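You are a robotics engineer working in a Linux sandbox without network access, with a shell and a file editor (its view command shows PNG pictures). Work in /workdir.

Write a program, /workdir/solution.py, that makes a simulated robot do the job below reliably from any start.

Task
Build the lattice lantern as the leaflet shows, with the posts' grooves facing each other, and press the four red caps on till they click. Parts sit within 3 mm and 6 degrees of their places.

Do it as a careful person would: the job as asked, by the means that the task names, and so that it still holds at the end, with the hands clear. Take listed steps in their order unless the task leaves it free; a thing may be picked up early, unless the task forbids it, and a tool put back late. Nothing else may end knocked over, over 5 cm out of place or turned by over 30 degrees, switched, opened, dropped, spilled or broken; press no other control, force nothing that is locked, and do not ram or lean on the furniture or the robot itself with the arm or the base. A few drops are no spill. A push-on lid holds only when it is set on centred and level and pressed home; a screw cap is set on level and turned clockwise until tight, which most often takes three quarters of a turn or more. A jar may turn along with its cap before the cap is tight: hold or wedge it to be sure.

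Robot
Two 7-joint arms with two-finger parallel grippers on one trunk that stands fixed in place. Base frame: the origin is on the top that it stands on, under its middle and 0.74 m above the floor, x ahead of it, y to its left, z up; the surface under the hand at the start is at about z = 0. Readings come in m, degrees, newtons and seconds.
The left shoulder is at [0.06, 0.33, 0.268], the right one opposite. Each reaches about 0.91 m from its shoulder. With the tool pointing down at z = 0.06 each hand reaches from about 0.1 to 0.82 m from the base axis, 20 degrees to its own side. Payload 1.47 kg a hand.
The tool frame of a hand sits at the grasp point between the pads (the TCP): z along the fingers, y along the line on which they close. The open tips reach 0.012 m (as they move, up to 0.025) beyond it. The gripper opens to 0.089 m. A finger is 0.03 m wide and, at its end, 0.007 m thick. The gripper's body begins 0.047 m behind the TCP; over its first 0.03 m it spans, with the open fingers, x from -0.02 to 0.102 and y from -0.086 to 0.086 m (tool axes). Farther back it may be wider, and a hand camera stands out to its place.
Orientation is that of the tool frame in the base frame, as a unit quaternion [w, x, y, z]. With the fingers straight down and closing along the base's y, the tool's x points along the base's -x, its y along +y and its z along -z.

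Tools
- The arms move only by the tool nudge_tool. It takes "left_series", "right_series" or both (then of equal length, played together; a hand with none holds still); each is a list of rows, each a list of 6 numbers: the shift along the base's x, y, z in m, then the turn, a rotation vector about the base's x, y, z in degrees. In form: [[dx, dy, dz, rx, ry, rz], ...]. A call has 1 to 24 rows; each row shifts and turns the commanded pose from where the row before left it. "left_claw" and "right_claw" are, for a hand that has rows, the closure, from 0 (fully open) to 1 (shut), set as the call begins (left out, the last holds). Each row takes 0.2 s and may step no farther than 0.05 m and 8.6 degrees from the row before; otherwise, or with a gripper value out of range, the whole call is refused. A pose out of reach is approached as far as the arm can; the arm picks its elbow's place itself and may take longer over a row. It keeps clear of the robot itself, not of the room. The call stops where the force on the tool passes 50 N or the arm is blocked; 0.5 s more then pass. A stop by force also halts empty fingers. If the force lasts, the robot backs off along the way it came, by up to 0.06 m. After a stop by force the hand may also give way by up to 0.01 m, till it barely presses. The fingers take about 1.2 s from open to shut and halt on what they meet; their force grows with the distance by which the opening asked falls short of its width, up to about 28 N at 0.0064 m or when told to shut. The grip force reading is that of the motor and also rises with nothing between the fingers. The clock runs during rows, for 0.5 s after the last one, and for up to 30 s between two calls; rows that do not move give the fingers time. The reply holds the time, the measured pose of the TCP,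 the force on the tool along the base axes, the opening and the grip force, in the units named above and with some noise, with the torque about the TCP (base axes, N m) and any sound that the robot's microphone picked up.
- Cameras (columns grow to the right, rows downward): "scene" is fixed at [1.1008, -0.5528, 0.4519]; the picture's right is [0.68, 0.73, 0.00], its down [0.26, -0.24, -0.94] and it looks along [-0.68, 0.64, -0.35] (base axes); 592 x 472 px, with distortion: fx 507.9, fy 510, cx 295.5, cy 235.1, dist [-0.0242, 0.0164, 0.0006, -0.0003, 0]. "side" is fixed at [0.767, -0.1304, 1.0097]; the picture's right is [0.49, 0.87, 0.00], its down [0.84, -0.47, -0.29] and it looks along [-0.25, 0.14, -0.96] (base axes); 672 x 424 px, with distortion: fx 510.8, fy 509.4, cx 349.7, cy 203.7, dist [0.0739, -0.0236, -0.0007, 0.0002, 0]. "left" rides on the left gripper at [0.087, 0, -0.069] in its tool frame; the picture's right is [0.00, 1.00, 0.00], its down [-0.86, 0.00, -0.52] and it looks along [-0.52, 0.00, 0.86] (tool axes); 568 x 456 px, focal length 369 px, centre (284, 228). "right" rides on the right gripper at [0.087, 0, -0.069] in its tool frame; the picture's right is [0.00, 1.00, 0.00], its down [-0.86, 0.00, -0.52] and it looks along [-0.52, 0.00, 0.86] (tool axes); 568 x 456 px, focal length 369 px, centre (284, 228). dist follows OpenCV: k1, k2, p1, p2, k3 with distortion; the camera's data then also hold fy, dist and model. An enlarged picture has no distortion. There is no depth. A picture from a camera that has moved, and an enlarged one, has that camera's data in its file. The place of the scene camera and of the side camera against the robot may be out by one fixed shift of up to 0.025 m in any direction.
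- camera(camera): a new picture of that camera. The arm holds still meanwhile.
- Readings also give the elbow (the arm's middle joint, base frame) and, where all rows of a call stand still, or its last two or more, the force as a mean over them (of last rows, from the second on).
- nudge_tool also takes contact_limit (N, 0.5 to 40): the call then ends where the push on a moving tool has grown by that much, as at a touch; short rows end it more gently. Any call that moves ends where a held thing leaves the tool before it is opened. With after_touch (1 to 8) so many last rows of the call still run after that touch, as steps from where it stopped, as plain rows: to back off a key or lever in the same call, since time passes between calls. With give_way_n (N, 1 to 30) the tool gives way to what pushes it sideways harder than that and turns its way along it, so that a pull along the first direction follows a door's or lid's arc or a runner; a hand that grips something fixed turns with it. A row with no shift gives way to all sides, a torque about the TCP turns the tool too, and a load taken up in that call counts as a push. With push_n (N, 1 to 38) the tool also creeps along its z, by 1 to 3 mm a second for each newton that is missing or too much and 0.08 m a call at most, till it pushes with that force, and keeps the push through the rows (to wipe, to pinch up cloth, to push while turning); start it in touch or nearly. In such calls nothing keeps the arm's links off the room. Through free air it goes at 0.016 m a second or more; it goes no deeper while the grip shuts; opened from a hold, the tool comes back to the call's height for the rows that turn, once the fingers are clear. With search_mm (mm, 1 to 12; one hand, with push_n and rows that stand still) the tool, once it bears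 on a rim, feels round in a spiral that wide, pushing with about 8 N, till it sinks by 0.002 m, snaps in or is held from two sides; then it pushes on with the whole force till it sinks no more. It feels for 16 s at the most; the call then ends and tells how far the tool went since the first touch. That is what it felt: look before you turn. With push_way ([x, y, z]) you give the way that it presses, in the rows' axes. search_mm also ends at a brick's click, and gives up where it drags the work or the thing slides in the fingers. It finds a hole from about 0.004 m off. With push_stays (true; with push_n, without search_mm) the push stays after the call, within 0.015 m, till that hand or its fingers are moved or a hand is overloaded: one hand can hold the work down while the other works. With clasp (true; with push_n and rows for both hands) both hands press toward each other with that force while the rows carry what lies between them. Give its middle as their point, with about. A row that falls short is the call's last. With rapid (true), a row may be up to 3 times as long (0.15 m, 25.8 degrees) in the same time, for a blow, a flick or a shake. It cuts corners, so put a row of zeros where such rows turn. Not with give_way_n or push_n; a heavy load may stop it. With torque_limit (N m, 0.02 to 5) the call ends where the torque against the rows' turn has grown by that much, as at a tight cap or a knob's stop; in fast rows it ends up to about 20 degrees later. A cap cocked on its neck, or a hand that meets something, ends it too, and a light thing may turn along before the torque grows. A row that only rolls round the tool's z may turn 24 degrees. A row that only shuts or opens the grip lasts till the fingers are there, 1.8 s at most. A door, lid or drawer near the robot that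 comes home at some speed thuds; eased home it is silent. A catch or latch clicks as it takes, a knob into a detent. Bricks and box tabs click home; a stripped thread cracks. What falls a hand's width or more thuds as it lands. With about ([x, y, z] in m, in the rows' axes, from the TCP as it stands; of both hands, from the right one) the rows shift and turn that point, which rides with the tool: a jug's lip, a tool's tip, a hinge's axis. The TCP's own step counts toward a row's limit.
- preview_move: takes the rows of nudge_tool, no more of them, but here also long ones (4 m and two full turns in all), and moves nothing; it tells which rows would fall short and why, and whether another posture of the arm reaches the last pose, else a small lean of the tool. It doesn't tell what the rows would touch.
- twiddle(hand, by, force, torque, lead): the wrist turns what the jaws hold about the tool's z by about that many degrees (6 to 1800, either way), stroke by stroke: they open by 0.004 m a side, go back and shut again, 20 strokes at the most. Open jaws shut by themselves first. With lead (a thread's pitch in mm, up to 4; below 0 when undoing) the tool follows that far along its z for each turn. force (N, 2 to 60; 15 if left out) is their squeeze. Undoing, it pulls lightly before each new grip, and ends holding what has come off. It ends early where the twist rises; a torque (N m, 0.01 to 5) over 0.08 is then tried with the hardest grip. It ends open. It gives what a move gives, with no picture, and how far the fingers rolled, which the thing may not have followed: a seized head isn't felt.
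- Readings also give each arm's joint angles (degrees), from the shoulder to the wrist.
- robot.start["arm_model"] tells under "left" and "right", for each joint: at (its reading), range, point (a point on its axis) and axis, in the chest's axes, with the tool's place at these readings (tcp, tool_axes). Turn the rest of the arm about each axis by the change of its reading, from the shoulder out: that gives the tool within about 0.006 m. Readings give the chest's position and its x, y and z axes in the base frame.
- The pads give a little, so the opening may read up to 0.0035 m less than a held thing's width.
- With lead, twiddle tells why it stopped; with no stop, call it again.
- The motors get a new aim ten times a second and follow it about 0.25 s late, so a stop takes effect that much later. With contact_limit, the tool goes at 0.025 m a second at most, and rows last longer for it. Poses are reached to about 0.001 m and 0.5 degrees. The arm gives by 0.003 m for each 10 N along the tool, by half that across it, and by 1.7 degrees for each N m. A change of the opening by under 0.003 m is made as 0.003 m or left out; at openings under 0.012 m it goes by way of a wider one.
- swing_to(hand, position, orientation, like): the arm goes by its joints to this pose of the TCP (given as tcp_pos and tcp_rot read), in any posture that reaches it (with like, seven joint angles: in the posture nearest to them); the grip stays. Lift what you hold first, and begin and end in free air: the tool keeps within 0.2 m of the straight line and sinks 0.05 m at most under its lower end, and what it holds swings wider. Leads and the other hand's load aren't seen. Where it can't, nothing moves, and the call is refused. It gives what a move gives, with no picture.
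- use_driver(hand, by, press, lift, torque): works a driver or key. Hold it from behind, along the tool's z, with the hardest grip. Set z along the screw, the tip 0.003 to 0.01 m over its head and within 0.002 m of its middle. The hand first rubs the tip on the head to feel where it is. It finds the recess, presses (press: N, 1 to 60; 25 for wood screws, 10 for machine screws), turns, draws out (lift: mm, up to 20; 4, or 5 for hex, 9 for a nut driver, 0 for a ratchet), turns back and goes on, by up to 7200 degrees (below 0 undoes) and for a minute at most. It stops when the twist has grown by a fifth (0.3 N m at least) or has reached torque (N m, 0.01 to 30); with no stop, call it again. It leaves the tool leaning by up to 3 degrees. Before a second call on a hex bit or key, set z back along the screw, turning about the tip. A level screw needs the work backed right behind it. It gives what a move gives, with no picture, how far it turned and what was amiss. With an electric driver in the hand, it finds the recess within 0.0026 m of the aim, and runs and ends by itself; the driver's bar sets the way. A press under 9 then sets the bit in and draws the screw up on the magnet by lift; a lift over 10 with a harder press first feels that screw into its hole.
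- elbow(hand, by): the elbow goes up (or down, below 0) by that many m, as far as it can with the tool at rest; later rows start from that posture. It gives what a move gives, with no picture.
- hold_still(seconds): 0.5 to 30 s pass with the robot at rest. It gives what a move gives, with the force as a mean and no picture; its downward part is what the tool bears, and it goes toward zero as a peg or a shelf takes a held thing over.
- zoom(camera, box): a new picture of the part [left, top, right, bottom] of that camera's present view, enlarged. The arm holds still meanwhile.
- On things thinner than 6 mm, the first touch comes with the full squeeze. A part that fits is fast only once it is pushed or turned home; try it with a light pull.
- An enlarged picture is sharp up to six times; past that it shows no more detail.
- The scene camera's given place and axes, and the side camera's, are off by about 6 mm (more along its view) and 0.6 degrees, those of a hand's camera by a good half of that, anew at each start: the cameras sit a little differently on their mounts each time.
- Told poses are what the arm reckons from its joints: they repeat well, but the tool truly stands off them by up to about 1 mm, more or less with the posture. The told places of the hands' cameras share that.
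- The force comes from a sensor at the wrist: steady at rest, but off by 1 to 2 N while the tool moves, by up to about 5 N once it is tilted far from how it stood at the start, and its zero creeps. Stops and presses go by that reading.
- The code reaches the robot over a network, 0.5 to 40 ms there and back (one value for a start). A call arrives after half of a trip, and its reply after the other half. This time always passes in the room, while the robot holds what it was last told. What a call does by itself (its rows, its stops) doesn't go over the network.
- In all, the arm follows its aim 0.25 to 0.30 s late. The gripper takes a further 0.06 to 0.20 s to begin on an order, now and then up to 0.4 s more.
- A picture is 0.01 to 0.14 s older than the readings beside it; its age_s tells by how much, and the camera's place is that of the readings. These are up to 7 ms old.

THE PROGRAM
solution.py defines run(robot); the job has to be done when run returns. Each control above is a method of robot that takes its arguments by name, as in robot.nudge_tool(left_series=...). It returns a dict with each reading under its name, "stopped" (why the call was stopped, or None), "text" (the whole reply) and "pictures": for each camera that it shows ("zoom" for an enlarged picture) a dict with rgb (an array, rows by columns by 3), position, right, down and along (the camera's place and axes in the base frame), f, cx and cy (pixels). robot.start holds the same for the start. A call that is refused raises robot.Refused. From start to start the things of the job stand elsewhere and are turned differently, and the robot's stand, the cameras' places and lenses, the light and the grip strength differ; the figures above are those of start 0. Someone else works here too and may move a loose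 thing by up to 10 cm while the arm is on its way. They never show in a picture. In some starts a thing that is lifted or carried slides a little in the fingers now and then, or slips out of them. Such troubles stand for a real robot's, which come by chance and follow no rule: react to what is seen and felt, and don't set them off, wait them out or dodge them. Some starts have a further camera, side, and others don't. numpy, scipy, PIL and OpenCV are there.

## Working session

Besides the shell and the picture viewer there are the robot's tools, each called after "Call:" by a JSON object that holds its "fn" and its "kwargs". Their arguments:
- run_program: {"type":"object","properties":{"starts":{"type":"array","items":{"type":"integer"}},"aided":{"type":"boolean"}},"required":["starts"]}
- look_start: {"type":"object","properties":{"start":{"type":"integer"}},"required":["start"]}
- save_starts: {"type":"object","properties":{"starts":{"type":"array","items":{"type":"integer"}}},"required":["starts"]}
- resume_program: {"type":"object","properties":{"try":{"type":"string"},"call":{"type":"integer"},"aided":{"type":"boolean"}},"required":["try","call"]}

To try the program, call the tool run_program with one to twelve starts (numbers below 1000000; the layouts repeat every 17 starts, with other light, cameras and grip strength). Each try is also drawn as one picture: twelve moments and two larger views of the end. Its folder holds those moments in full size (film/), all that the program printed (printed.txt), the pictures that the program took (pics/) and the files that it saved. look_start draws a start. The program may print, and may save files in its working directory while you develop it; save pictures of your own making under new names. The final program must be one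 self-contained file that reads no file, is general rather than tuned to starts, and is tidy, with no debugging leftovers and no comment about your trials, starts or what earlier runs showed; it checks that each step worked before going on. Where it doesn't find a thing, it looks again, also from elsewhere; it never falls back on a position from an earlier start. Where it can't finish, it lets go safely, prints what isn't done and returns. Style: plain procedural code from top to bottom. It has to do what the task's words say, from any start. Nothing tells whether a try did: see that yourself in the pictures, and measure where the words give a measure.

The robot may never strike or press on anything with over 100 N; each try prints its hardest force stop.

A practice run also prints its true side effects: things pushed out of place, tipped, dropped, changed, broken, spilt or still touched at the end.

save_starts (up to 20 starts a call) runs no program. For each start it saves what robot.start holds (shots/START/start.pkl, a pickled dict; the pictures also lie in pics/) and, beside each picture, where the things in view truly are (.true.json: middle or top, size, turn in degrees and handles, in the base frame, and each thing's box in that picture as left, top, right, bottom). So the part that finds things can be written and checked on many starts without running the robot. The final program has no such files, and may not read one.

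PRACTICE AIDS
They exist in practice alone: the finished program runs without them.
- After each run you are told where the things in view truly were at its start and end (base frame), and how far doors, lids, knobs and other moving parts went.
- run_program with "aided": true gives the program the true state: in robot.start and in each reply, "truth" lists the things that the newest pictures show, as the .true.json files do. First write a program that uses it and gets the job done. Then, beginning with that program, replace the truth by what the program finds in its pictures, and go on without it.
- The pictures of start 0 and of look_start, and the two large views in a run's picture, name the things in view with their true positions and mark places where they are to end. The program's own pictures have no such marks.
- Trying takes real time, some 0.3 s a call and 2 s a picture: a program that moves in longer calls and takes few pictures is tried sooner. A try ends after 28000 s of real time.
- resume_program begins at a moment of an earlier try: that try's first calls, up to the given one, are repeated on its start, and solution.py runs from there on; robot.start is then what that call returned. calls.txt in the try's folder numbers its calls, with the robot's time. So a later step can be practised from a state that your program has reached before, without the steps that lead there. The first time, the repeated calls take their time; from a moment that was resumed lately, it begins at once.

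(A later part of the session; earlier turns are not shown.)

```bash
cd /workdir && cat src/00_head.py src/10_kin.py src/20_shapes.py
```

```text
"""Builds the lattice lantern of the leaflet with two arms and their hand cameras.

Each part is found by its colour, measured by fitting its edges to two close pictures, gripped, measured again in
the hand, felt into its seat and checked there. Poses are 4 x 4 matrices in the base frame; lengths are in metres
and angles in degrees unless said otherwise.
"""
from contextlib import contextmanager, suppress
from itertools import dropwhile, product, takewhile

import cv2
import numpy as np
from numpy.linalg import inv, norm
from scipy.ndimage import maximum_filter, uniform_filter
from scipy.optimize import least_squares, linear_sum_assignment
from scipy.spatial import ConvexHull, KDTree
from scipy.spatial.transform import Rotation

HANDS = ("left", "right")
ELBOW_BENT = 44           # joint 4 stays above this; with the arm straighter, the elbow wanders
FULL_OPENING = 0.0888
REST = np.array([-33, -33, 30, 80, 16, 105, -10])      # of the left arm; the right one is its mirror image
BACK = 0.09               # the hand looks at a part from this far behind its grip
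HOVER = 0.055             # a held part waits this far above its seat's mouth
SAG = 0.025               # a held part may have slid down this far in the fingers
RELEASE = 0.006           # the fingers open by at least this much to let go
DETOUR = 20               # what laying a part down on the way costs in a plan
STIFFNESS = 3300          # newtons for each metre that the arm gives
MAT_TOP = 0.012
MAT_HALF = np.array([0.165, 0.4])
TABLE = np.array([[-0.3, -0.47], [0.19, 0.46]])      # about the mat's middle: where a part's middle is safe on the table
WALLS = (0.70, 0.65)      # from the mat's middle to the window sills behind it and to its left

COUNTS = dict(base=1, frame=1, post=4, panel=4, leaflet=1, roof=1, cup=1, rail=4, candle=1, cap=4)
ROUND = ("cup", "candle", "cap")
LEANING = (4, 4, 5, 20, 20, 12)     # how far off (mm, degrees) a part may be that leans on something
SURE, LIKELY = 0.5, 1.2             # the costs up to which a fit to the pictures is trusted, and believed

# Where a part is tried beside its seat's middle, in units of the seat's play: one row for each new measurement.
TRIALS = [[(0, 0), (0, 1), (0, -1), (1, 0), (-1, 0)],
          [(0, 0), (1, 1), (-1, -1), (1, -1), (-1, 1)],
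          [(0, 0), (0, 2), (0, -2), (2, 0), (-2, 0)]]

# The leaflet's steps. For each: the first seat in the base's frame (the others are quarter turns of it), how deep the
# seat is, how far the part may drop into it, the turn that leaves the part as it was, and what it is fitted to.
STEPS = dict(cup=dict(at=(0, 0, 0.026), depth=0.008, play=0.0012, drop=0.004, same=30, host="base"),
             candle=dict(at=(0, 0, 0.039), depth=0.011, play=0.0015, drop=0.008, same=30, host="cup"),
             post=dict(at=(-0.054, -0.054, 0.026), depth=0.019, play=0.0012, drop=0, same=360, host="base"),
             panel=dict(at=(0, -0.054, 0.026), depth=0.118, play=0.0007, drop=0.032, same=180, host="post"),
             rail=dict(at=(0, -0.054, 0.123), depth=0.021, play=0.0007, drop=0.012, same=180, host="post"),
             frame=dict(at=(0, 0, 0.144), depth=0.021, play=0.0015, drop=0, same=90, host="post"),
             cap=dict(at=(-0.054, -0.054, 0.154), depth=0.011, play=0.0012, drop=0.006, same=15, host="post"),
             roof=dict(at=(0, 0, 0.146), depth=0.008, play=0.002, drop=0, same=90, host="frame"))

# Where parts are gripped, in mm: the axis that the fingers close along (r: any radius), the width there, the point
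# between the pads, how far the tips reach past that point, and how far to a side the pads may sit. Best first.
GRIPS = dict(cup=[("r", 50.8, (0, 0, 18), (12, 7), (0,))],
             candle=[("r", 38, (0, 0, 25), (10, 6), (0,))],
             post=[(axis, 20, (0, 0, 92), (14, 8, 0, -4), (0,)) for axis in "xy"],
             panel=[("y", 6, (0, 0, 86), (24, 11), (0,))],
             rail=[("y", 12.8, (x, 0, 12), (9, 6), (0,)) for x in (0, 24, -24)]
             + [("z", 20, (x, 0, 10), (4.4, 1), (0,)) for x in (0, 24, -24)],
             frame=[("y", 42, (0, 55, 5), (3.3,), (0,))],
             cap=[("r", 20.4, (0, 0, 8), (8, 5), (0, 10, -10))],
             roof=[("r", 20.8, (0, 0, 36), (9,), (0,))])

STAR = np.r_[np.eye(3), -np.eye(3)]
TOLD_MOUNT = np.array([[0, -0.8559, -0.5171, 0.087], [1, 0, 0, 0], [0, -0.5171, 0.8559, -0.069], [0, 0, 0, 1]])

# Balls that cover the left arm: its link, and the place from the shoulder with all joints at zero.
BALL = 0.05
ARM_BALLS = np.array([[0, 0, -0.056, 0], [1, 0, -0.055, 0.06], [1, 0, -0.04, 0.13], [1, 0, 0, 0.12], [1, 0, 0, 0.19],
                      [2, 0.02, 0, 0.25], [2, 0.053, 0.05, 0.293], [2, 0.053, -0.05, 0.293], [3, 0.02, 0.04, 0.35],
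                      [3, 0.02, -0.04, 0.35], [3, -0.015, 0, 0.41], [3, -0.025, 0, 0.48], [4, -0.025, 0, 0.56],
                      [4, -0.025, 0.05, 0.635], [4, -0.025, -0.05, 0.635], [5, -0.06, 0, 0.65], [5, -0.1, 0, 0.66]])

# Colours as log(red / green), log(blue / green) and log brightness, less the mat's: in light, in shade, tolerance.
COLOURS = dict(mat=((0.0, 0.0, 0.3), (0.02, 0.0, -0.8), 0.06),
               white=((0.17, 0.01, 1.0), (0.135, -0.04, -0.2), 0.045),
               maple=((0.18, -0.05, 1.0), (0.225, -0.165, -0.1), 0.058),
               oak=((0.285, -0.23, 0.6), (0.33, -0.33, -0.6), 0.06),
               walnut=((0.28, -0.04, -0.1), (0.44, -0.19, -1.3), 0.08),
               cherry=((0.51, -0.25, 0.3), (0.59, -0.36, -0.9), 0.09),
               red=((0.7, -0.02, 0.1), (1.15, -0.14, -1.2), 0.17))

ARMS = {}                 # hand -> kinematic model, camera mount and what it holds
TONES = {}                # camera -> the mat's colour as it sees it
SHAPES = {}               # kind of part -> geometry
PARTS = []                # what has been found: kind, pose and, once it is built in, its seat
ROOM = {}                 # the mat, the racks and the height maps that motions are checked against
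NOW = {}                  # the robot and its newest readings


# ---------------------------------------------------------------- poses (4 x 4 matrices, metres, degrees)

def unit(v):
    v = np.asarray(v, float)
    return v / np.maximum(np.linalg.norm(v, axis=-1, keepdims=True), 1e-12)


def shift(x=0.0, y=0.0, z=0.0):
    pose = np.eye(4)
    pose[:3, 3] = x, y, z
    return pose


def turn(axis, degrees):
    pose = np.eye(4)
    axis = np.eye(3)["xyz".index(axis)] if isinstance(axis, str) else unit(axis)
    pose[:3, :3] = Rotation.from_rotvec(axis * np.radians(degrees)).as_matrix()
    return pose


def twist(step):
    """The pose that shifts by step[:3] and turns by the rotation vector step[3:] (radians)."""
    pose = shift(*step[:3])
    pose[:3, :3] = Rotation.from_rotvec(step[3:]).as_matrix()
    return pose


def untwist(pose):
    return np.r_[pose[:3, 3], Rotation.from_matrix(pose[:3, :3]).as_rotvec()]


def carry(pose, points):
    return np.asarray(points, float) @ pose[:3, :3].T + pose[:3, 3]


def gap(a, b):
    """Distance and angle between two poses."""
    step = untwist(inv(a) @ b)
    return norm(step[:3]), np.degrees(norm(step[3:]))


def heading(pose):
    return np.degrees(np.arctan2(pose[1, 0], pose[0, 0]))


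def pointing(yaw, pitch=0.0):
    """Fingers down and the camera looking towards yaw; a pitch above 0 lifts the camera over the fingers."""
    return turn("z", yaw) @ turn("y", 180 + pitch)


# ---------------------------------------------------------------- the arms' kinematics

def chain(arm, joints):
    """For each row of joint angles: the motions of the seven links, then the tool's pose."""
    angles = np.radians(np.atleast_2d(joints))
    links = np.empty((len(angles), 8, 4, 4))
    pose = np.eye(4)
    for j, cross in enumerate(arm["cross"]):
        a = angles[:, j, None, None]
        pose = pose @ (np.eye(4) + np.sin(a) * cross + (1 - np.cos(a)) * (cross @ cross))
        links[:, j] = pose
    links[:, 7] = pose @ arm["tool"]
    return links


def screws(axis, point):
    cross = np.zeros((7, 4, 4))
    cross[:, :3, :3] = np.cross(np.eye(3), axis[:, None])
    cross[:, :3, 3] = np.cross(point, axis)
    return cross


def read_arm(start, hand):
    """The arm's model in the base frame, restated for all joints at zero and counted about +y and +z."""
    told = start["arm_model"][hand]
    chest = shift(*start["chest position"])
    chest[:3, :3] = np.transpose(start["chest axes"])
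    tcp = shift(*told["tcp"])
    tcp[:3, :3] = Rotation.from_matrix(np.transpose(told["tool_axes"])).as_matrix()
    point, axis = carry(chest, told["point"]), unit(told["axis"]) @ chest[:3, :3].T
    links = chain(dict(cross=screws(axis, point), tool=chest @ tcp), -np.array(told["at"]))[0]
    point = np.array([carry(links[j], point[j]) for j in range(7)])
    axis = np.einsum("jab,jb->ja", links[:7, :3, :3], axis)
    sign = np.sign(axis.sum(axis=1))
    axis *= sign[:, None]
    side = 1 if hand == "left" else -1
    return dict(sign=sign, range=np.sort(told["range"] * sign[:, None]), tool=links[7], point=point, axis=axis,
                cross=screws(axis, point), side=side, rest=REST * side ** np.arange(1, 8),
                balls=ARM_BALLS[:, 1:] * [1, side, 1] + point[0])


def first_guess(hand, poses, roll, wrist_side):
    """Elbow-up joint angles for each tool pose, with the upper arm rolled and the wrist bent to one side."""
    arm = ARMS[hand]
    wrist = poses[:, :3, 3] - 0.25 * poses[:, :3, 2] - arm["point"][0]
    joints = np.tile([0.0, 10, roll, 100, 0, 0, 0], (len(poses), 1))
    joints[:, 0] = np.degrees(np.arctan2(wrist[:, 1], wrist[:, 0])) - 0.8 * roll
    rest = np.swapaxes(chain(arm, joints)[:, 3, :3, :3], 1, 2) @ poses[:, :3, :3] @ arm["tool"][:3, :3].T
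    joints[:, 4] = np.degrees(np.arctan2(wrist_side * rest[:, 1, 2], wrist_side * rest[:, 0, 2]))
    joints[:, 5] = np.degrees(np.arccos(np.clip(rest[:, 2, 2], -1, 1))) * wrist_side
    joints[:, 6] = np.degrees(np.arctan2(wrist_side * rest[:, 2, 1], -wrist_side * rest[:, 2, 0]))
    return (solve_arm(hand, poses, joints)[0] + 180) % 360 - 180


def solve_arm(hand, poses, guess):
    """Joint angles near a guess for each tool pose, and the degrees left to the nearest limit (below 0: no reach)."""
    arm = ARMS[hand]
    poses = np.reshape(poses, (-1, 4, 4))
    joints = np.array(np.broadcast_to(guess, (len(poses), 7)), float)
    free = [0, 1, 3, 4, 5, 6]
    unsolved = np.arange(len(poses))
    for _ in range(16):
        links = chain(arm, joints[unsolved])
        reached, goal = links[:, 7], poses[unsolved]
        error = np.c_[goal[:, :3, 3] - reached[:, :3, 3],
                      0.3 * Rotation.from_matrix(goal[:, :3, :3] @ np.swapaxes(reached[:, :3, :3], 1, 2)).as_rotvec()]
        far = norm(error, axis=1) > 1e-4
        unsolved, links, error = unsolved[far], links[far], error[far]
        if not len(unsolved):
            break
        axes = np.einsum("njab,jb->nja", links[:, :7, :3, :3], arm["axis"])
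        points = np.einsum("njab,jb->nja", links[:, :7, :3, :3], arm["point"]) + links[:, :7, :3, 3]
        slopes = np.concatenate([np.cross(axes, links[:, 7:, :3, 3] - points), 0.3 * axes], axis=2)[:, free]
        step = np.linalg.solve(slopes @ np.swapaxes(slopes, 1, 2) + 1e-4 * np.eye(6), slopes @ error[..., None])[..., 0]
        step *= np.minimum(1, 0.35 / np.abs(step).max(axis=1, keepdims=True))
        joints[np.ix_(unsolved, free)] += np.degrees(step)
    spare = np.minimum(joints - arm["range"][:, 0], arm["range"][:, 1] - joints).min(axis=1) - 8
    spare = np.min([spare, joints[:, 1] + 60, joints[:, 3] - ELBOW_BENT, 160 - joints[:, 3],
                    np.abs(joints[:, 5]) - 12], axis=0)
    spare[unsolved] = -1
    return joints, spare


# ---------------------------------------------------------------- shapes of the parts (given in mm)

def square(hx, hy=None, x=0, y=0):
    return np.array([[1, 1], [-1, 1], [-1, -1], [1, -1]]) * [hx, hy or hx] + [x, y]


def disc(r, x=0, y=0):
    a = np.arange(32) * np.pi / 16
    return np.c_[x + r * np.cos(a), y + r * np.sin(a)]


def loft(*levels):
    """Rings of corners (height, outline), from the bottom up."""
    return np.array([np.c_[ring, np.full(len(ring), z)] for z, ring in levels], float) / 1000


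def prism(ring, bottom, top):
    return loft((bottom, ring), (top, ring))


def lathe(*profile):
    return loft(*[(z, disc(r)) for z, r in profile])


def edges(rings, skip=()):
    """Rows of (start, end, the two faces' normals); a clockwise outline is a hole. Skips the rings named."""
    ahead = np.roll(rings, -1, axis=1)
    sides = unit(np.cross(ahead[:-1] - rings[:-1], rings[1:] - rings[:-1]))
    up = np.broadcast_to([0.0, 0, 1], rings[:1].shape)
    faces = np.concatenate([-up, sides, up])
    level = np.stack([rings, ahead, faces[:-1], faces[1:]], axis=2)
    upright = np.stack([rings[:-1], rings[1:], np.roll(sides, 1, axis=1), sides], axis=2)
    return np.concatenate([np.delete(level, list(skip), axis=0), upright]).reshape(-1, 4, 3)


def rim(ring, bottom, top, level=1):
    """The edge of a hole's mouth: at its top (level 1) or bottom (0)."""
    return edges(prism(ring[::-1], bottom, top), skip=[1 - level])[:len(ring)]


def hull(corners):
    """The planes (normal, offset) that bound a convex body."""
    return np.unique(ConvexHull(corners.reshape(-1, 3)).equations.round(6) + 0.0, axis=0)


def skin(rings, spacing):
    """Points all over a convex loft."""
    corners = rings.reshape(-1, 3)
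    points = []
    for a, b, c in corners[ConvexHull(corners).simplices]:
        n = int(max(norm(b - a), norm(c - a), norm(c - b)) / spacing * 2) + 1
        i, j = np.triu_indices(n + 1)
        points.append(a + np.outer(i / n, b - a) + np.outer(1 - j / n, c - a))
    points = np.concatenate([corners] + points)
    return points[np.unique(np.round(points / spacing), axis=0, return_index=True)[1]]


def border(half, bottom, top):
    """Points round an upright rectangle that faces x."""
    corners = np.array([[0, half, bottom], [0, half, top], [0, -half, top], [0, -half, bottom]]) / 1000
    return np.linspace(corners, np.roll(corners, 1, axis=0), 12, endpoint=False).reshape(-1, 3)


def shape(bodies, lines=None, rounding=0.0, colour=None):
    """A part: convex bodies that hide and block things, and points along the edges that a camera sees."""
    lines = np.concatenate([edges(b) for b in bodies] if lines is None else lines)
    length = norm(lines[:, 1] - lines[:, 0], axis=1)
    count = np.ceil(length / max(0.001, length.max() / 100)).astype(int)
    line = np.repeat(np.arange(len(lines)), count)
    part_way = np.concatenate([(np.arange(n) + 0.5) / n for n in count])
    corners = np.concatenate([b.reshape(-1, 3) for b in bodies])
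    middle = (corners.min(axis=0) + corners.max(axis=0)) / 2
    return dict(point=lines[line, 0] + part_way[:, None] * (lines[line, 1] - lines[line, 0]),
                way=((lines[:, 1] - lines[:, 0]) / count[:, None])[line], faces=lines[line, 2:],
                sharp=np.einsum("ij,ij->i", lines[line, 2], lines[line, 3]) < 0.8,
                rounding=rounding / 1000, colour=colour, bodies=bodies, corners=corners, middle=middle,
                radius=norm(corners - middle, axis=1).max(),
                hulls=[hull(b[:, ::2] if b.shape[1] > 16 else b) for b in bodies],
                skin=np.concatenate([skin(b, max(0.004, length.max() / 30)) for b in bodies]))


def make_shapes():
    corners = square(54)
    base, peg = prism(square(76), 0, 26), lathe((26, 5), (32.8, 5), (34, 3.9))
    bars = [prism(square(*b), 0, 10) for b in ((76, 21, 0, 55), (76, 21, 0, -55), (21, 34, 55, 0), (21, 34, -55, 0))]
    section = np.array([[10, 10], [3.7, 10], [3.7, 5], [-3.7, 5], [-3.7, 10], [-10, 10],
                        [-10, -10], [10, -10], [10, -3.7], [5, -3.7], [5, 3.7], [10, 3.7]])
    tenon = loft((-19, square(3.7)), (-16.5, square(5)), (0, square(5)))
    pin = lathe((118, 4), (136.5, 4), (139, 2.4))
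    plan = np.array([[48.5, 3], [43.7, 3], [43.7, 6.4], [-43.7, 6.4], [-43.7, 3], [-48.5, 3]])
    bowl, foot = lathe((3, 19.8), (11.5, 25.4), (24, 25.4)), lathe((0, 19.8), (3, 19.8))
    wax, flame = lathe((0, 17.8), (1.5, 19), (30, 19), (31.7, 18.4), (32.7, 17.2), (33, 16)), lathe((33, 3.3), (37, 4.5), (49, 0.8))
    collar = lathe((0, 9.3), (1.8, 10.2), (13, 10.2), (15, 8.3))
    dome = lathe((15, 8.3), (18, 8.9), (21, 7.8), (25, 5.3), (27, 2.5), (27.5, 0.8))
    plug = loft((0, square(31.3)), (2.5, square(33.3)), (8, square(33.3)))
    hip = loft((8, square(39)), (12, square(39)), (23.2, square(11)))
    neck, knob = lathe((23.2, 7), (28, 7)), lathe((28, 7), (30, 10.4), (41.5, 10.4), (45, 6))
    board, lean = prism(square(1.5, 210, -1.5), 2, 315), turn("y", -28.7)
    SHAPES.update(
        base=shape([base, peg], [edges(base)] + [rim(square(5.2, 5.2, *c), 0, 26) for c in corners], 0.4, "oak"),
        frame=shape(bars, [edges(prism(square(76), 0, 10)), rim(square(34), 0, 10), rim(square(34), 0, 10, 0)]
                    + [rim(disc(4.75, *c), 0, 10) for c in corners], 0.4, "oak"),
        post=shape([prism(square(10), 0, 118), tenon, pin],
                   [edges(prism(section, 0, 118)), edges(tenon, [1, 2]), edges(pin, [0, 1])], 0.4, "walnut"),
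        panel=shape([prism(square(48.5, 3), 0, 97)], None, 0.5, "cherry"),
        rail=shape([prism(square(43.7, 6.4), 0, 20), prism(square(48.5, 3), 0, 20)],
                   [edges(prism(np.r_[plan, -plan], 0, 20))], 0.7, "maple"),
        cup=shape([bowl, foot], [edges(bowl, [0]), edges(foot, [1]), rim(disc(19.8), 0, 24)], 0.4, "red"),
        candle=shape([wax, flame], [edges(wax, [3, 4, 5]), edges(flame, [0, 1])], 0.0, "white"),
        cap=shape([collar, dome], [edges(collar, [2]), edges(dome, [0, 5]), rim(disc(4.5), 0, 9, 0)], 0.0, "red"),
        roof=shape([hip, plug, neck, knob], [edges(hip), edges(plug, [1, 2]), edges(knob, [0, 1, 2, 3])], 0.0, "walnut"),
        leaflet=shape([carry(lean, board)], [carry(lean, edges(board))], 0.0, "white"))
    SHAPES["leaflet"].update(inner=carry(lean, border(202, 10, 307)), beside=carry(lean, border(222, -12, 327)))
    SHAPES["candle"].update(middle=np.array([0, 0, 0.0165]), radius=0.033)
    SHAPES["panel"].update(inner=carry(turn("z", 90), border(45.5, 3, 94)))
    up, side, lying = np.eye(4), turn("x", 90), turn("y", 90)
    rests = dict(base=[(up, 90, 0)], frame=[(up, 90, 0)], post=[(up, 1, 0), (lying, 360, 0.2)],
                 panel=[(turn("z", 90), 1, 0), (side, 90, 0.3)], rail=[(up, 180, 0), (side, 180, 0.05)],
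                 cup=[(up, 1, 0), (side @ side, 1, 0.1), (lying, 360, 0.1)], candle=[(up, 1, 0), (lying, 360, 0.1)],
                 cap=[(lying, 360, 0), (up, 1, 0.1)], roof=[(up, 90, 0), (turn("y", 135), 360, 0.2)],
                 leaflet=[(up, 360, 0)])
    for kind, form in SHAPES.items():
        tilt, yaw = 1 if kind == "base" else 3 if kind in ("frame", "post", "panel") else 9, 18 if kind in ROUND else 4
        form.update(rests=rests[kind], doubt=(3, 3, 4, tilt, tilt, yaw) if kind != "leaflet" else (10, 10, 2, 1, 1, 3))
    SHAPES["groove"] = shape(SHAPES["post"]["bodies"], [edges(prism(section, 0, 118), [0])[[8, 9, 10, 20, 23]]], 0.4, "walnut")
    SHAPES["ends"] = shape(SHAPES["post"]["bodies"], [edges(tenon, [2]), edges(pin, [0, 1])], 0.4, "walnut")
    SHAPES["post rack"] = shape([prism(square(27, 16), 0, 23), prism(square(30, 39), 0, 4)])
    SHAPES["panel rack"] = shape([prism(square(15, 41), 0, 24), prism(square(24, 52), 0, 4)])


def finger_tip(width):
    """How far the finger tips reach beyond the TCP at this opening."""
    return np.sqrt(0.0547 ** 2 - (width / 2 - 0.01) ** 2) - 0.0297


def hand_boxes(width):
    """The gripper at this opening as boxes (low corner, high corner) in the tool frame; the pads come first."""
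    y, z = width / 2, finger_tip(width)
    sides = [([-0.016, y, z - 0.040], [0.016, y + 0.007, z]),
             ([-0.010, y, z - 0.040], [0.010, y + 0.0135, z - 0.009]),
             ([-0.014, y + 0.001, -0.050], [0.014, y + 0.022, z - 0.038]),
             ([-0.010, y + 0.001, -0.055], [0.010, y + 0.037, z - 0.050]),
             ([-0.008, 0.040, -0.090], [0.008, 0.054 + 0.74 * y, z - 0.060])]
    boxes = [box for low, high in sides
             for box in ((low, high), ([low[0], -high[1], low[2]], [high[0], -low[1], high[2]]))]
    return np.array(boxes + [([-0.029, -0.053, -0.085], [0.029, 0.053, -0.045]),
                             ([-0.039, -0.052, -0.190], [0.039, 0.052, -0.085]),
                             ([-0.058, -0.017, -0.120], [-0.030, 0.017, -0.075]),
                             ([0.071, -0.015, -0.098], [0.112, 0.015, -0.060]),
                             ([0.030, -0.006, -0.128], [0.090, 0.006, -0.085])])


def box_corners(boxes):
    pick = np.array(list(np.ndindex(2, 2, 2)))
    return boxes[:, pick, np.arange(3)]
```

```bash
cd /workdir && cat src/30_fit.py src/35_detect.py
```

```text
# ---------------------------------------------------------------- fitting a part's edges to pictures

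def project(view, points):
    """Pixels (column, row) and depths of points."""
    local = (points - view["pose"][:3, 3]) @ view["pose"][:3, :3]
    depth = np.maximum(local[..., 2], 1e-3)
    return local[..., :2] / depth[..., None] * view["f"] + view["centre"], depth


def sample(image, pixels, outside=0):
    pixels = np.clip(pixels, -1e4, 1e4).astype(np.float32)
    flat = pixels.reshape(-1, 2)
    rows = np.pad(flat, ((0, -len(flat) % 1024), (0, 0))).reshape(-1, 1024, 2)
    values = cv2.remap(image, rows, None, cv2.INTER_LINEAR, borderValue=(outside,) * 4)
    return values.reshape((-1,) + image.shape[2:])[:len(flat)].reshape(pixels.shape[:-1] + image.shape[2:])


def hidden(eye, points, form, pose, margin):
    """Which points the body hides from the eye, when it is grown by margin."""
    eye, points = carry(inv(pose), eye), carry(inv(pose), points)
    ray = eye - points
    along = np.clip(np.einsum("ij,ij->i", form["middle"] - points, ray) / (ray ** 2).sum(axis=1), 0, 1)
    near = np.flatnonzero(norm(points + along[:, None] * ray - form["middle"], axis=1) < form["radius"] + 0.002)
    result = np.zeros(len(points), bool)
    for planes in form["hulls"] if len(near) else []:
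        slope = ray[near] @ planes[:, :3].T
        at = (margin - points[near] @ planes[:, :3].T - planes[:, 3]) / np.where(np.abs(slope) < 1e-9, 1e-9, slope)
        enter = np.where(slope <= -1e-9, at, 0).max(axis=1)
        result[near] |= np.maximum(enter, 0) < np.where(slope > -1e-9, at, 1).min(axis=1)
    return result


def visible_edges(view, items, others, most=400):
    """Evenly spread edge points that this view sees: places, outward normals in the picture, and which are outlines."""
    eye = view["pose"][:3, 3]
    found = []
    for number, (kind, pose) in enumerate(items):
        form = SHAPES[kind]
        sight = unit(carry(inv(pose), eye) - form["point"])
        front = np.einsum("ijk,ik->ij", form["faces"], sight) > 0
        outline = front[:, 0] != front[:, 1]
        use = outline | (form["sharp"] & front[:, 0])
        way, sight, outline, faces = form["way"][use], sight[use], outline[use], form["faces"][use]
        across = unit(np.cross(way, sight))
        out = faces.sum(axis=1)
        across *= np.where(np.einsum("ij,ij->i", across, out) < 0, -1, 1)[:, None]
        inset = out / (1 + np.maximum(np.einsum("ij,ij->i", faces[:, 0], faces[:, 1]), 0))[:, None]
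        points = form["point"][use] + form["rounding"] * (np.where(outline[:, None], across, unit(out)) - inset)
        turned = pose[:3, :3].T
        found.append(np.c_[carry(pose, points), way @ turned, across @ turned, outline, np.full(len(way), number),
                           carry(pose, form["point"][use])])
    found = np.concatenate(found)
    pixels, depth = project(view, found[:, :3])
    keep = (depth > 0.03) & (sample(view["clear"], pixels) > 0.99)
    found, pixels = found[keep], pixels[keep]
    way = project(view, found[:, :3] + found[:, 3:6])[0] - pixels
    run = np.cumsum(norm(way, axis=1))
    keep = np.diff(run // max(3.0, run[-1] / most), prepend=-1) > 0 if len(run) else []
    found, pixels, way = found[keep], pixels[keep], way[keep]
    keep = np.ones(len(found), bool)
    for kind, pose in items:
        keep &= ~hidden(eye, found[:, 11:], SHAPES[kind], pose, -0.00015)
    for kind, pose in others:
        keep &= ~hidden(eye, found[:, 11:] + 0.002 * unit(eye - found[:, 11:]), SHAPES[kind], pose, 0.0007)
    found, pixels, way = found[keep], pixels[keep], unit(way[keep])
    normal = way[:, ::-1] * [1, -1]
    outward = project(view, found[:, :3] + 1e-4 * found[:, 6:9])[0] - pixels
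    normal *= np.where(np.einsum("ij,ij->i", normal, outward) < 0, -1, 1)[:, None]
    return found[:, :3], pixels, normal, found[:, 9] > 0, found[:, 10].astype(int)


def edge_evidence(view, items, others, pivot, reach):
    """For each visible edge point: how it moves with the pose, and the colour steps found across it."""
    points, pixels, normal, outline, item = visible_edges(view, items, others)
    if not len(points):
        return None
    depth = project(view, points)[1]
    pull = np.c_[normal * view["f"], -np.einsum("ij,ij->i", normal, pixels - view["centre"])] / depth[:, None]
    pull = pull @ view["pose"][:3, :3].T @ pivot[:3, :3]
    slopes = np.c_[pull, np.cross(carry(inv(pivot), points), pull)]
    line = pixels[:, None] + np.arange(-reach - 2, reach + 3)[:, None] * normal[:, None]
    beside = normal[:, None, ::-1] * [1, -1]
    colours = sum(sample(view["image"], line + k * beside) for k in (-2, -1, 0, 1, 2)) / 5
    step = norm(colours[:, 2:] - colours[:, :-2], axis=2)
    before, here, after = step[:, :-2], step[:, 1:-1], step[:, 2:]
    contrast = here / (colours[:, 2:-2].mean(axis=2) + 40)
    peak = (here > before) & (here >= after) & (contrast > 0.035) & (sample(view["clear"], line[:, 2:-2]) > 0.99)
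    strength = peak * contrast / (contrast + 0.1)
    for number, (kind, _) in enumerate(items):
        mine = outline & (item == number)
        if mine.any():
            match = sample(likeness(view, SHAPES[kind]["colour"]), line[mine])
            strength[mine] *= 0.6 + 0.4 * (match[:, :-4] - match[:, 4:])
    strength[~outline] *= 0.7
    offset = np.arange(-reach, reach + 1) + 0.5 * (after - before) / np.maximum(2 * here - before - after, 1e-6) * peak
    return slopes, strength, offset, outline, depth / view["f"]


def gather_evidence(views, items, others, pivot, reach):
    found = [edge_evidence(view, items, others + view["held"], pivot, reach) for view in views]
    found = [f for f in found if f is not None]
    return [np.concatenate(column) for column in zip(*found)] if found else None


def search_step(slopes, strength, spread, offset, rng):
    """The step of the pose, within its spread, that lays most edge points on colour steps."""
    reach = strength.shape[1] // 2
    places = np.arange(-reach, reach + 1)
    rows = np.arange(len(slopes)) * len(places) + reach
    best, scale = np.zeros((1, 6)), 1.0
    for _ in range(7):
        width = np.maximum(norm(slopes * spread, axis=1) * scale * 0.9, 1.5)
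        ramp = places * 0.5 / width[:, None]
        smooth = np.maximum(np.maximum.accumulate(strength + ramp, axis=1) - ramp,
                            np.maximum.accumulate((strength - ramp)[:, ::-1], axis=1)[:, ::-1] + ramp)
        tries = np.r_[best, best[rng.integers(len(best), size=500)] + rng.normal(size=(500, 6)) * spread * scale]
        moved = np.rint(np.clip(tries @ slopes.T, -reach, reach)).astype(int)
        score = smooth.ravel()[moved + rows].mean(axis=1) - 0.004 * (((tries + offset) / spread) ** 2).sum(axis=1)
        best, scale = tries[np.argsort(-score)[:6]], scale * 0.6
    return best[0]


def fit(views, items, others, spread, pivot=None):
    """Moves the items (kind, pose) as one rigid thing, about a pivot, until their edges lie on the pictures' edges.

    spread is how far off they may be: three shifts in mm and three turns in degrees, in the pivot's axes.
    Returns the motion, the share of the outline that the pictures bear out, and the motion's information matrix.
    """
    if pivot is None:
        pivot = shift(*np.mean([carry(pose, SHAPES[kind]["middle"]) for kind, pose in items], axis=0))
    spread = np.r_[np.array(spread[:3]) / 1000, np.radians(spread[3:])]
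    rng = np.random.default_rng(0)
    state = np.eye(4)
    size = max(SHAPES[kind]["radius"] for kind, _ in items)
    scale = max(view["f"] / norm(view["pose"][:3, 3] - pivot[:3, 3]) for view in views)
    wide = int(np.clip(2.5 * scale * (spread[:3].max() + size * spread[3:].max()), 8, 90))
    for stage in range(5):
        motion = pivot @ state @ inv(pivot)
        evidence = gather_evidence(views, [(kind, motion @ pose) for kind, pose in items], others, pivot,
                                   (wide, max(wide // 2, 8), 5, 4, 4)[stage])
        if evidence is None or len(evidence[0]) < 12:
            return np.eye(4), 0.0, np.diag(spread ** -2.0)
        slopes, strength, offset, outline, pixel = evidence
        if stage < 2:
            some = slice(None, None, len(slopes) // 400 + 1)
            step = search_step(slopes[some], strength[some], spread * (1, 0.3)[stage], untwist(state) * (1, 0.3)[stage], rng)
        else:
            step, rows = np.zeros(6), np.arange(len(slopes))
            for _ in range(4):
                slack = np.maximum(0.00025 / pixel, 1.0) * (1.6, 1.1, 0.8)[stage - 2]
                miss = offset - (slopes @ step)[:, None]
                weight = strength / (1 + (miss / slack[:, None]) ** 2) ** 2
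                nearest = weight.argmax(axis=1)
                weight, miss = weight[rows, nearest], miss[rows, nearest]
                information = (slopes.T * weight) @ slopes + np.diag(spread ** -2.0)
                step += np.linalg.solve(information, slopes.T @ (weight * miss) - (untwist(state) + step) / spread ** 2)
        state = twist(step) @ state
    agreed = (weight > 0.04) & (np.abs(miss) < np.maximum(0.0005 / pixel, 1.2))
    return pivot @ state @ inv(pivot), (agreed & outline).sum() / (outline.sum() + 5), information


# ---------------------------------------------------------------- finding parts by colour

def tones(image, pale=None):
    """Colours as COLOURS gives them. Channels that are burnt out are filled in as they would be for a pale colour."""
    logs = np.log(cv2.GaussianBlur(image, (0, 0), 0.9) + 4)
    if pale is not None:
        tint = np.float32([pale[0], 0, pale[1]])
        logs = np.where(image > 247, (logs - tint).max(axis=2, keepdims=True) + tint, logs)
    return logs @ np.float32([[1, 0, 1 / 3], [-1, -1, 1 / 3], [0, 1, 1 / 3]])


def greenish(tone):
    return (tone[..., 0] < -0.1) & (np.abs(tone[..., 1]) < 0.12) & (tone[..., 2] > 3.6)


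def mat_tone(images):
    """The mat's colour in a camera's pictures; other colours are judged against it."""
    tone = np.concatenate([tones(np.float32(image))[::4, ::4].reshape(-1, 3) for image in images])
    return np.median(tone[greenish(tone)], axis=0)


def likeness(view, colour):
    """For each pixel, from 0 to 1, how much it looks like this colour."""
    if colour not in view:
        light, shade, tolerance = COLOURS[colour]
        scale = np.float32([1, 1, 0.07]) / tolerance
        lit = TONES[view["camera"]] + np.float32(light)
        off = (tones(view["image"], lit if light[2] > 0.5 else None) - lit) * scale
        way = np.float32(np.subtract(shade, light)) * scale
        off -= np.clip(off @ way / (way @ way), 0, 1)[..., None] * way
        view[colour] = 1 / (1 + np.einsum("ijk,ijk->ij", off, off) ** 3)
        if colour == "white":
            view[colour][(view["image"].min(axis=2) > 215) & (np.ptp(view["image"], axis=2) < 25)] = 1
    return view[colour]


def ground(points, margin=0.0):
    """The height of the mat, grown by margin, or of the table under points."""
    local = (points[..., :2] - ROOM["mat"][:2, 3]) @ ROOM["mat"][:2, :2]
    return MAT_TOP * (np.abs(local) < MAT_HALF + margin).all(axis=-1)


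def grid(centre, half, cell):
    """Points on the table, in rows along x, that cover a rectangle about a pose."""
    x, y = np.meshgrid(np.arange(-half[0], half[0], cell), np.arange(-half[1], half[1], cell), indexing="ij")
    return carry(centre, np.stack([x, y, 0 * x], axis=2)) * [1, 1, 0]


def find_mat(views, near, doubt, yaws):
    """The mat's pose (its y along the long side), looked for within doubt of a pose and at these turns from it."""
    cell = doubt / 30
    size = tuple(np.rint(2 * MAT_HALF[::-1] / cell).astype(int))
    greens = [np.float32(greenish(tones(view["image"]))) * view["clear"] for view in views]
    best = (0, None)
    for yaw in yaws:
        points = grid(near @ turn("z", yaw), MAT_HALF + doubt, cell) + [0, 0, MAT_TOP]
        seen = np.max([sample(green, project(view, points)[0]) for view, green in zip(views, greens)], axis=0)
        score = cv2.blur(seen, size, borderType=cv2.BORDER_CONSTANT)
        score -= 0.5 * cv2.blur(seen, (size[0] + 4, size[1] + 4), borderType=cv2.BORDER_CONSTANT)
        if score.max() > best[0]:
            middle = points[score > score.max() - 1e-4].mean(axis=0)
            best = (score.max(), shift(*middle[:2]) @ turn("z", heading(near) + yaw))
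    return best[1] if best[0] > 0.08 else None


def outside(kind, points):
    """About how far points (in the part's frame) lie outside the part; below 0 inside it."""
    return np.min([(points @ planes[:, :3].T + planes[:, 3]).max(axis=-1) for planes in SHAPES[kind]["hulls"]], axis=0)


def resting(kind, tilt):
    """The part turned by tilt and set down with its middle over the origin."""
    middle, low = carry(tilt, SHAPES[kind]["middle"]), carry(tilt, SHAPES[kind]["corners"])[:, 2].min()
    return shift(-middle[0], -middle[1], -low) @ tilt


def probes(kind, up):
    """Points just inside a part, and points just beside it when its direction up is upright."""
    form, rng = SHAPES[kind], np.random.default_rng(0)
    points = rng.choice(form["skin"], 3000) + rng.normal(size=(3000, 3)) * max(0.004, form["radius"] / 30)
    shaded = hidden(10 * up, points, form, np.eye(4), 0.003) | hidden(-10 * up, points, form, np.eye(4), 0.003)
    return form.get("inner", points[outside(kind, points) < -0.0012][:48]), form.get("beside", points[~shaded][:48])


def occupancy(views, colour, points, free):
    """From 0 to 1, how far the views that see these points agree that the colour is there."""
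    total, count, least = np.zeros((3,) + points.shape[:-1], np.float32)
    for view, clear in zip(views, free):
        pixels = project(view, points)[0]
        match, clear = sample(likeness(view, colour), pixels), sample(clear, pixels)
        total, count, least = total + match * clear, count + clear, np.maximum(least, (1 - match) * clear)
    return np.where(count > 0.5, (total / np.maximum(count, 0.5) + 1 - least) / 2, 0.25).astype(np.float32)


def silhouette(view, items):
    mask = np.zeros(view["clear"].shape, np.uint8)
    for kind, pose in items:
        for body in SHAPES[kind]["bodies"]:
            pixels, depth = project(view, carry(pose, body.reshape(-1, 3)))
            if depth.min() > 0.01:
                cv2.fillConvexPoly(mask, cv2.convexHull(np.rint(pixels).astype(np.int32)), 1)
    return mask


def openings(views, kind, others, height=0.0):
    """For each view, the pixels left free by the fingers, by other parts of this one's colour and by higher ones."""
    others = [(k, pose) for k, pose in others if SHAPES[k]["colour"] == SHAPES[kind]["colour"]
              or (k != "leaflet" and carry(pose, SHAPES[k]["middle"])[2] > max(0.055, height + 0.02))]
    return [view["clear"] * (1 - cv2.dilate(silhouette(view, others + view["held"]), np.ones((3, 3), np.uint8)))
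            for view in views]


def colour_score(views, kind, pose, free):
    """How much of the part's colour the views show within its outline, less half of that just around it."""
    sums = np.zeros((2, 2))
    for view, clear in zip(views, free):
        inner = silhouette(view, [(kind, pose)])
        around = cv2.dilate(inner, np.ones((11, 11), np.uint8)) - cv2.dilate(inner, np.ones((5, 5), np.uint8))
        for row, mask in zip(sums, (inner, around)):
            row += cv2.mean(likeness(view, SHAPES[kind]["colour"]) * clear, mask)[0] * mask.sum(), np.vdot(mask, clear)
    return np.dot(sums[:, 0] / (sums[:, 1] + 20), [1, -0.5])


def candidates(views, kind, free, centre, half, most):
    """Rough poses of a part at rest within a rectangle: the best for each way that it can lie, and how odd that is."""
    cell = max(0.002, SHAPES[kind]["radius"] / 35)
    points = grid(centre, np.add(half, SHAPES[kind]["radius"]), cell)
    points[..., 2] = ground(points, 0.006)
    rows, columns = points.shape[:2]
    pad = int(SHAPES[kind]["radius"] / cell) + 10
    layers, found = {}, []
    for tilt, yaws, oddness in SHAPES[kind]["rests"]:
        rest = resting(kind, tilt)
        inner, beside = probes(kind, rest[2, :3])
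        weights = np.r_[np.full(len(inner), 1 / len(inner)), np.full(len(beside), -0.7 / len(beside))]
        yaws = np.arange(0, yaws, np.clip(0.25 / SHAPES[kind]["radius"], 4, 15))
        scores = np.zeros((len(yaws), rows, columns), np.float32)
        for score, yaw in zip(scores, yaws):
            for weight, (x, y, z) in zip(weights, carry(turn("z", yaw) @ rest, np.r_[inner, beside])):
                level, i, j = round(z / 0.008), round(x / cell) + pad, round(y / cell) + pad
                if level not in layers:
                    raised = points + [0, 0, level * 0.008]
                    layers[level] = np.pad(occupancy(views, SHAPES[kind]["colour"], raised, free), pad)
                score += np.float32(weight) * layers[level][i:i + rows, j:j + columns]
        best = scores.max(axis=0)
        peaks = np.argwhere((best > 0.3) & (best >= cv2.dilate(best, np.ones((11, 11), np.uint8))))
        for i, j in sorted(peaks, key=lambda peak: -best[tuple(peak)])[:most]:
            yaw = heading(centre) + yaws[scores[:, i, j].argmax()]
            both_ways = abs(rest[2, 2]) < 0.1 and kind in ROUND + ("post",)
            found += [(shift(*points[i, j]) @ turn("z", yaw + flip) @ rest, oddness) for flip in (0, 180)[:1 + both_ways]]
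    return found


def spots_of(views, kind, free, centre, half, most):
    """The places within a box where most of the part's colour is gathered."""
    cell = max(0.004, SHAPES[kind]["radius"] / 12)
    heights = centre[2, 3] + np.arange(-half[2], half[2], cell)
    points = grid(centre, half, cell)[:, :, None] + heights[:, None] * [0, 0, 1]
    filled = np.float32(occupancy(views, SHAPES[kind]["colour"], points, free) > 0.6)
    size = int(1.4 * SHAPES[kind]["radius"] / cell) + 1
    inner, outer = (uniform_filter(filled, (side, side, 3), mode="constant") for side in (size, 2 * size))
    peaks = (inner - outer > 0.02) & (inner - outer >= maximum_filter(inner - outer, size))
    return points[peaks][np.argsort((outer - inner)[peaks])[:most]]


def tumbled(views, kind, others, centre, half, most):
    """Rough poses of a part that may lie at any slant, and on other things, within a box."""
    form, rng, found, low = SHAPES[kind], np.random.default_rng(0), [], centre[2, 3] - half[2]
    free = openings(views, kind, [(k, pose) for k, pose in others if carry(pose, SHAPES[k]["middle"])[2] > low - 0.04], low)
    for spot, (tilt, _, _) in product(spots_of(views, kind, free, centre, half, most), form["rests"]):
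        inner, beside = probes(kind, tilt[2, :3])
        points = carry(tilt, np.r_[inner, beside] - form["middle"])
        weights = np.r_[np.full(len(inner), 1 / len(inner)), np.full(len(beside), -0.5 / len(beside))]
        places, turns = np.tile(spot, (480, 1)), Rotation.from_rotvec(np.outer(np.arange(480) * np.pi / 240, [0, 0, 1]))
        for scale in 0.72 ** np.arange(10):
            places = places + rng.normal(size=(480, 3)) * scale * form["radius"] / 4
            turns = Rotation.from_rotvec(rng.normal(size=(480, 3)) * scale * 0.4) * turns
            score = occupancy(views, form["colour"], places[:, None] + points @ turns.inv().as_matrix(), free) @ weights
            best = np.tile(np.argsort(-score)[:12], 40)
            places, turns = places[best], turns[best]
        found += [twist(np.r_[places[0], turns[0].as_rotvec()]) @ turn("z", flip) @ tilt @ shift(*-form["middle"])
                  for flip in (0, 180)[:1 + (kind in ROUND + ("post",))]]
    return found


def overlap(a, b):
    """The share of item a that lies inside item b, or close to it if they have the same colour."""
    margin = 0.0025 if SHAPES[a[0]]["colour"] == SHAPES[b[0]]["colour"] else -0.001
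    return np.mean(outside(b[0], carry(inv(b[1]) @ a[1], SHAPES[a[0]]["skin"][::5])) < margin)


def turn_grooves(views, pose, others):
    """The post's pose, turned so that its two grooves lie on the sides where the views show their edges."""
    scores = np.zeros(4)
    for side in range(4):
        evidence = gather_evidence(views, [("groove", pose @ turn("z", 90 * side))], others, pose, 4)
        if evidence:
            _, strength, offset, _, pixel = evidence
            strength = (strength * (np.abs(offset) < np.maximum(0.0005 / pixel, 1)[:, None])).max(axis=1)
            scores[side] = (strength - 0.3).sum() / (len(strength) + 15)
    dbg("   grooves", (scores * 100).round())  #DBG
    return pose @ turn("z", 90 * np.argmax(scores + np.roll(scores, -1)))


def cost_of(choice):
    return choice["cost"]


def scored_fits(views, kind, others, tries, pivot=None):
    """Fits a part from each (pose, spread, handicap). Returns the fits, the best first."""
    heights = [carry(pose, SHAPES[kind]["middle"])[2] for pose, _, _ in tries]
    free, fitted = openings(views, kind, others, min(heights, default=0)), []
    for pose, spread, handicap in tries:
        motion, support, _ = fit(views, [(kind, pose)], others, spread, pivot)
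        fitted.append(dict(cost=2 + handicap - support - colour_score(views, kind, motion @ pose, free),
                           pose=motion @ pose, support=support, handicap=handicap))
    return sorted(fitted, key=cost_of)


def distinct(kind, fitted, others, limit):
    """The poses of the fits up to this cost, the best first, but for those that lie inside another thing."""
    poses, rivals = [], [item for item in others if item[0] not in (kind + " rack", STEPS.get(kind, {}).get("host"))]
    for entry in sorted(fitted, key=cost_of):
        item = (kind, entry["pose"])
        if entry["cost"] < limit and all(overlap(item, rival) < 0.2 for rival in rivals + [(kind, p) for p in poses]):
            poses.append(entry["pose"])
    return poses


def find(views, kind, count, others, centre, half, guesses=(), boxes=()):
    """The poses of up to count parts of this kind that the views show within a rectangle, besides the others.

    If too few of them stand or lie plainly, they are also looked for at a slant, within each box (centre, half).
    """
    starts = [*guesses, *candidates(views, kind, openings(views, kind, others), centre, half, 2 * count + 2)]
    fitted = scored_fits(views, kind, others, [(pose, SHAPES[kind]["doubt"], oddness) for pose, oddness in starts])
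    if kind in STEPS:
        poor = [entry for entry in fitted[:2 * count + 1] if 0.4 < entry["cost"] < 1.5]
        fitted += scored_fits(views, kind, others, [(entry["pose"], LEANING, entry["handicap"] + 0.1) for entry in poor])
    for box in boxes:
        sure = [(kind, pose) for pose in distinct(kind, fitted, others, SURE)]
        if len(sure) < count:
            for pose in tumbled(views, kind, others + sure, *box, count - len(sure) + 3):
                fitted += scored_fits(views, kind, others, [(pose, spread, 0.1) for spread in (SHAPES[kind]["doubt"], LEANING)])
    dbg('   scores', kind, [(round(2 - float(f["cost"]), 2), round(f["handicap"], 2)) for f in sorted(fitted, key=cost_of)[:count + 3]])  #DBG
    poses = distinct(kind, fitted, others, LIKELY)[:count]
    return [turn_grooves(views, pose, others) if kind == "post" else pose for pose in poses]
```

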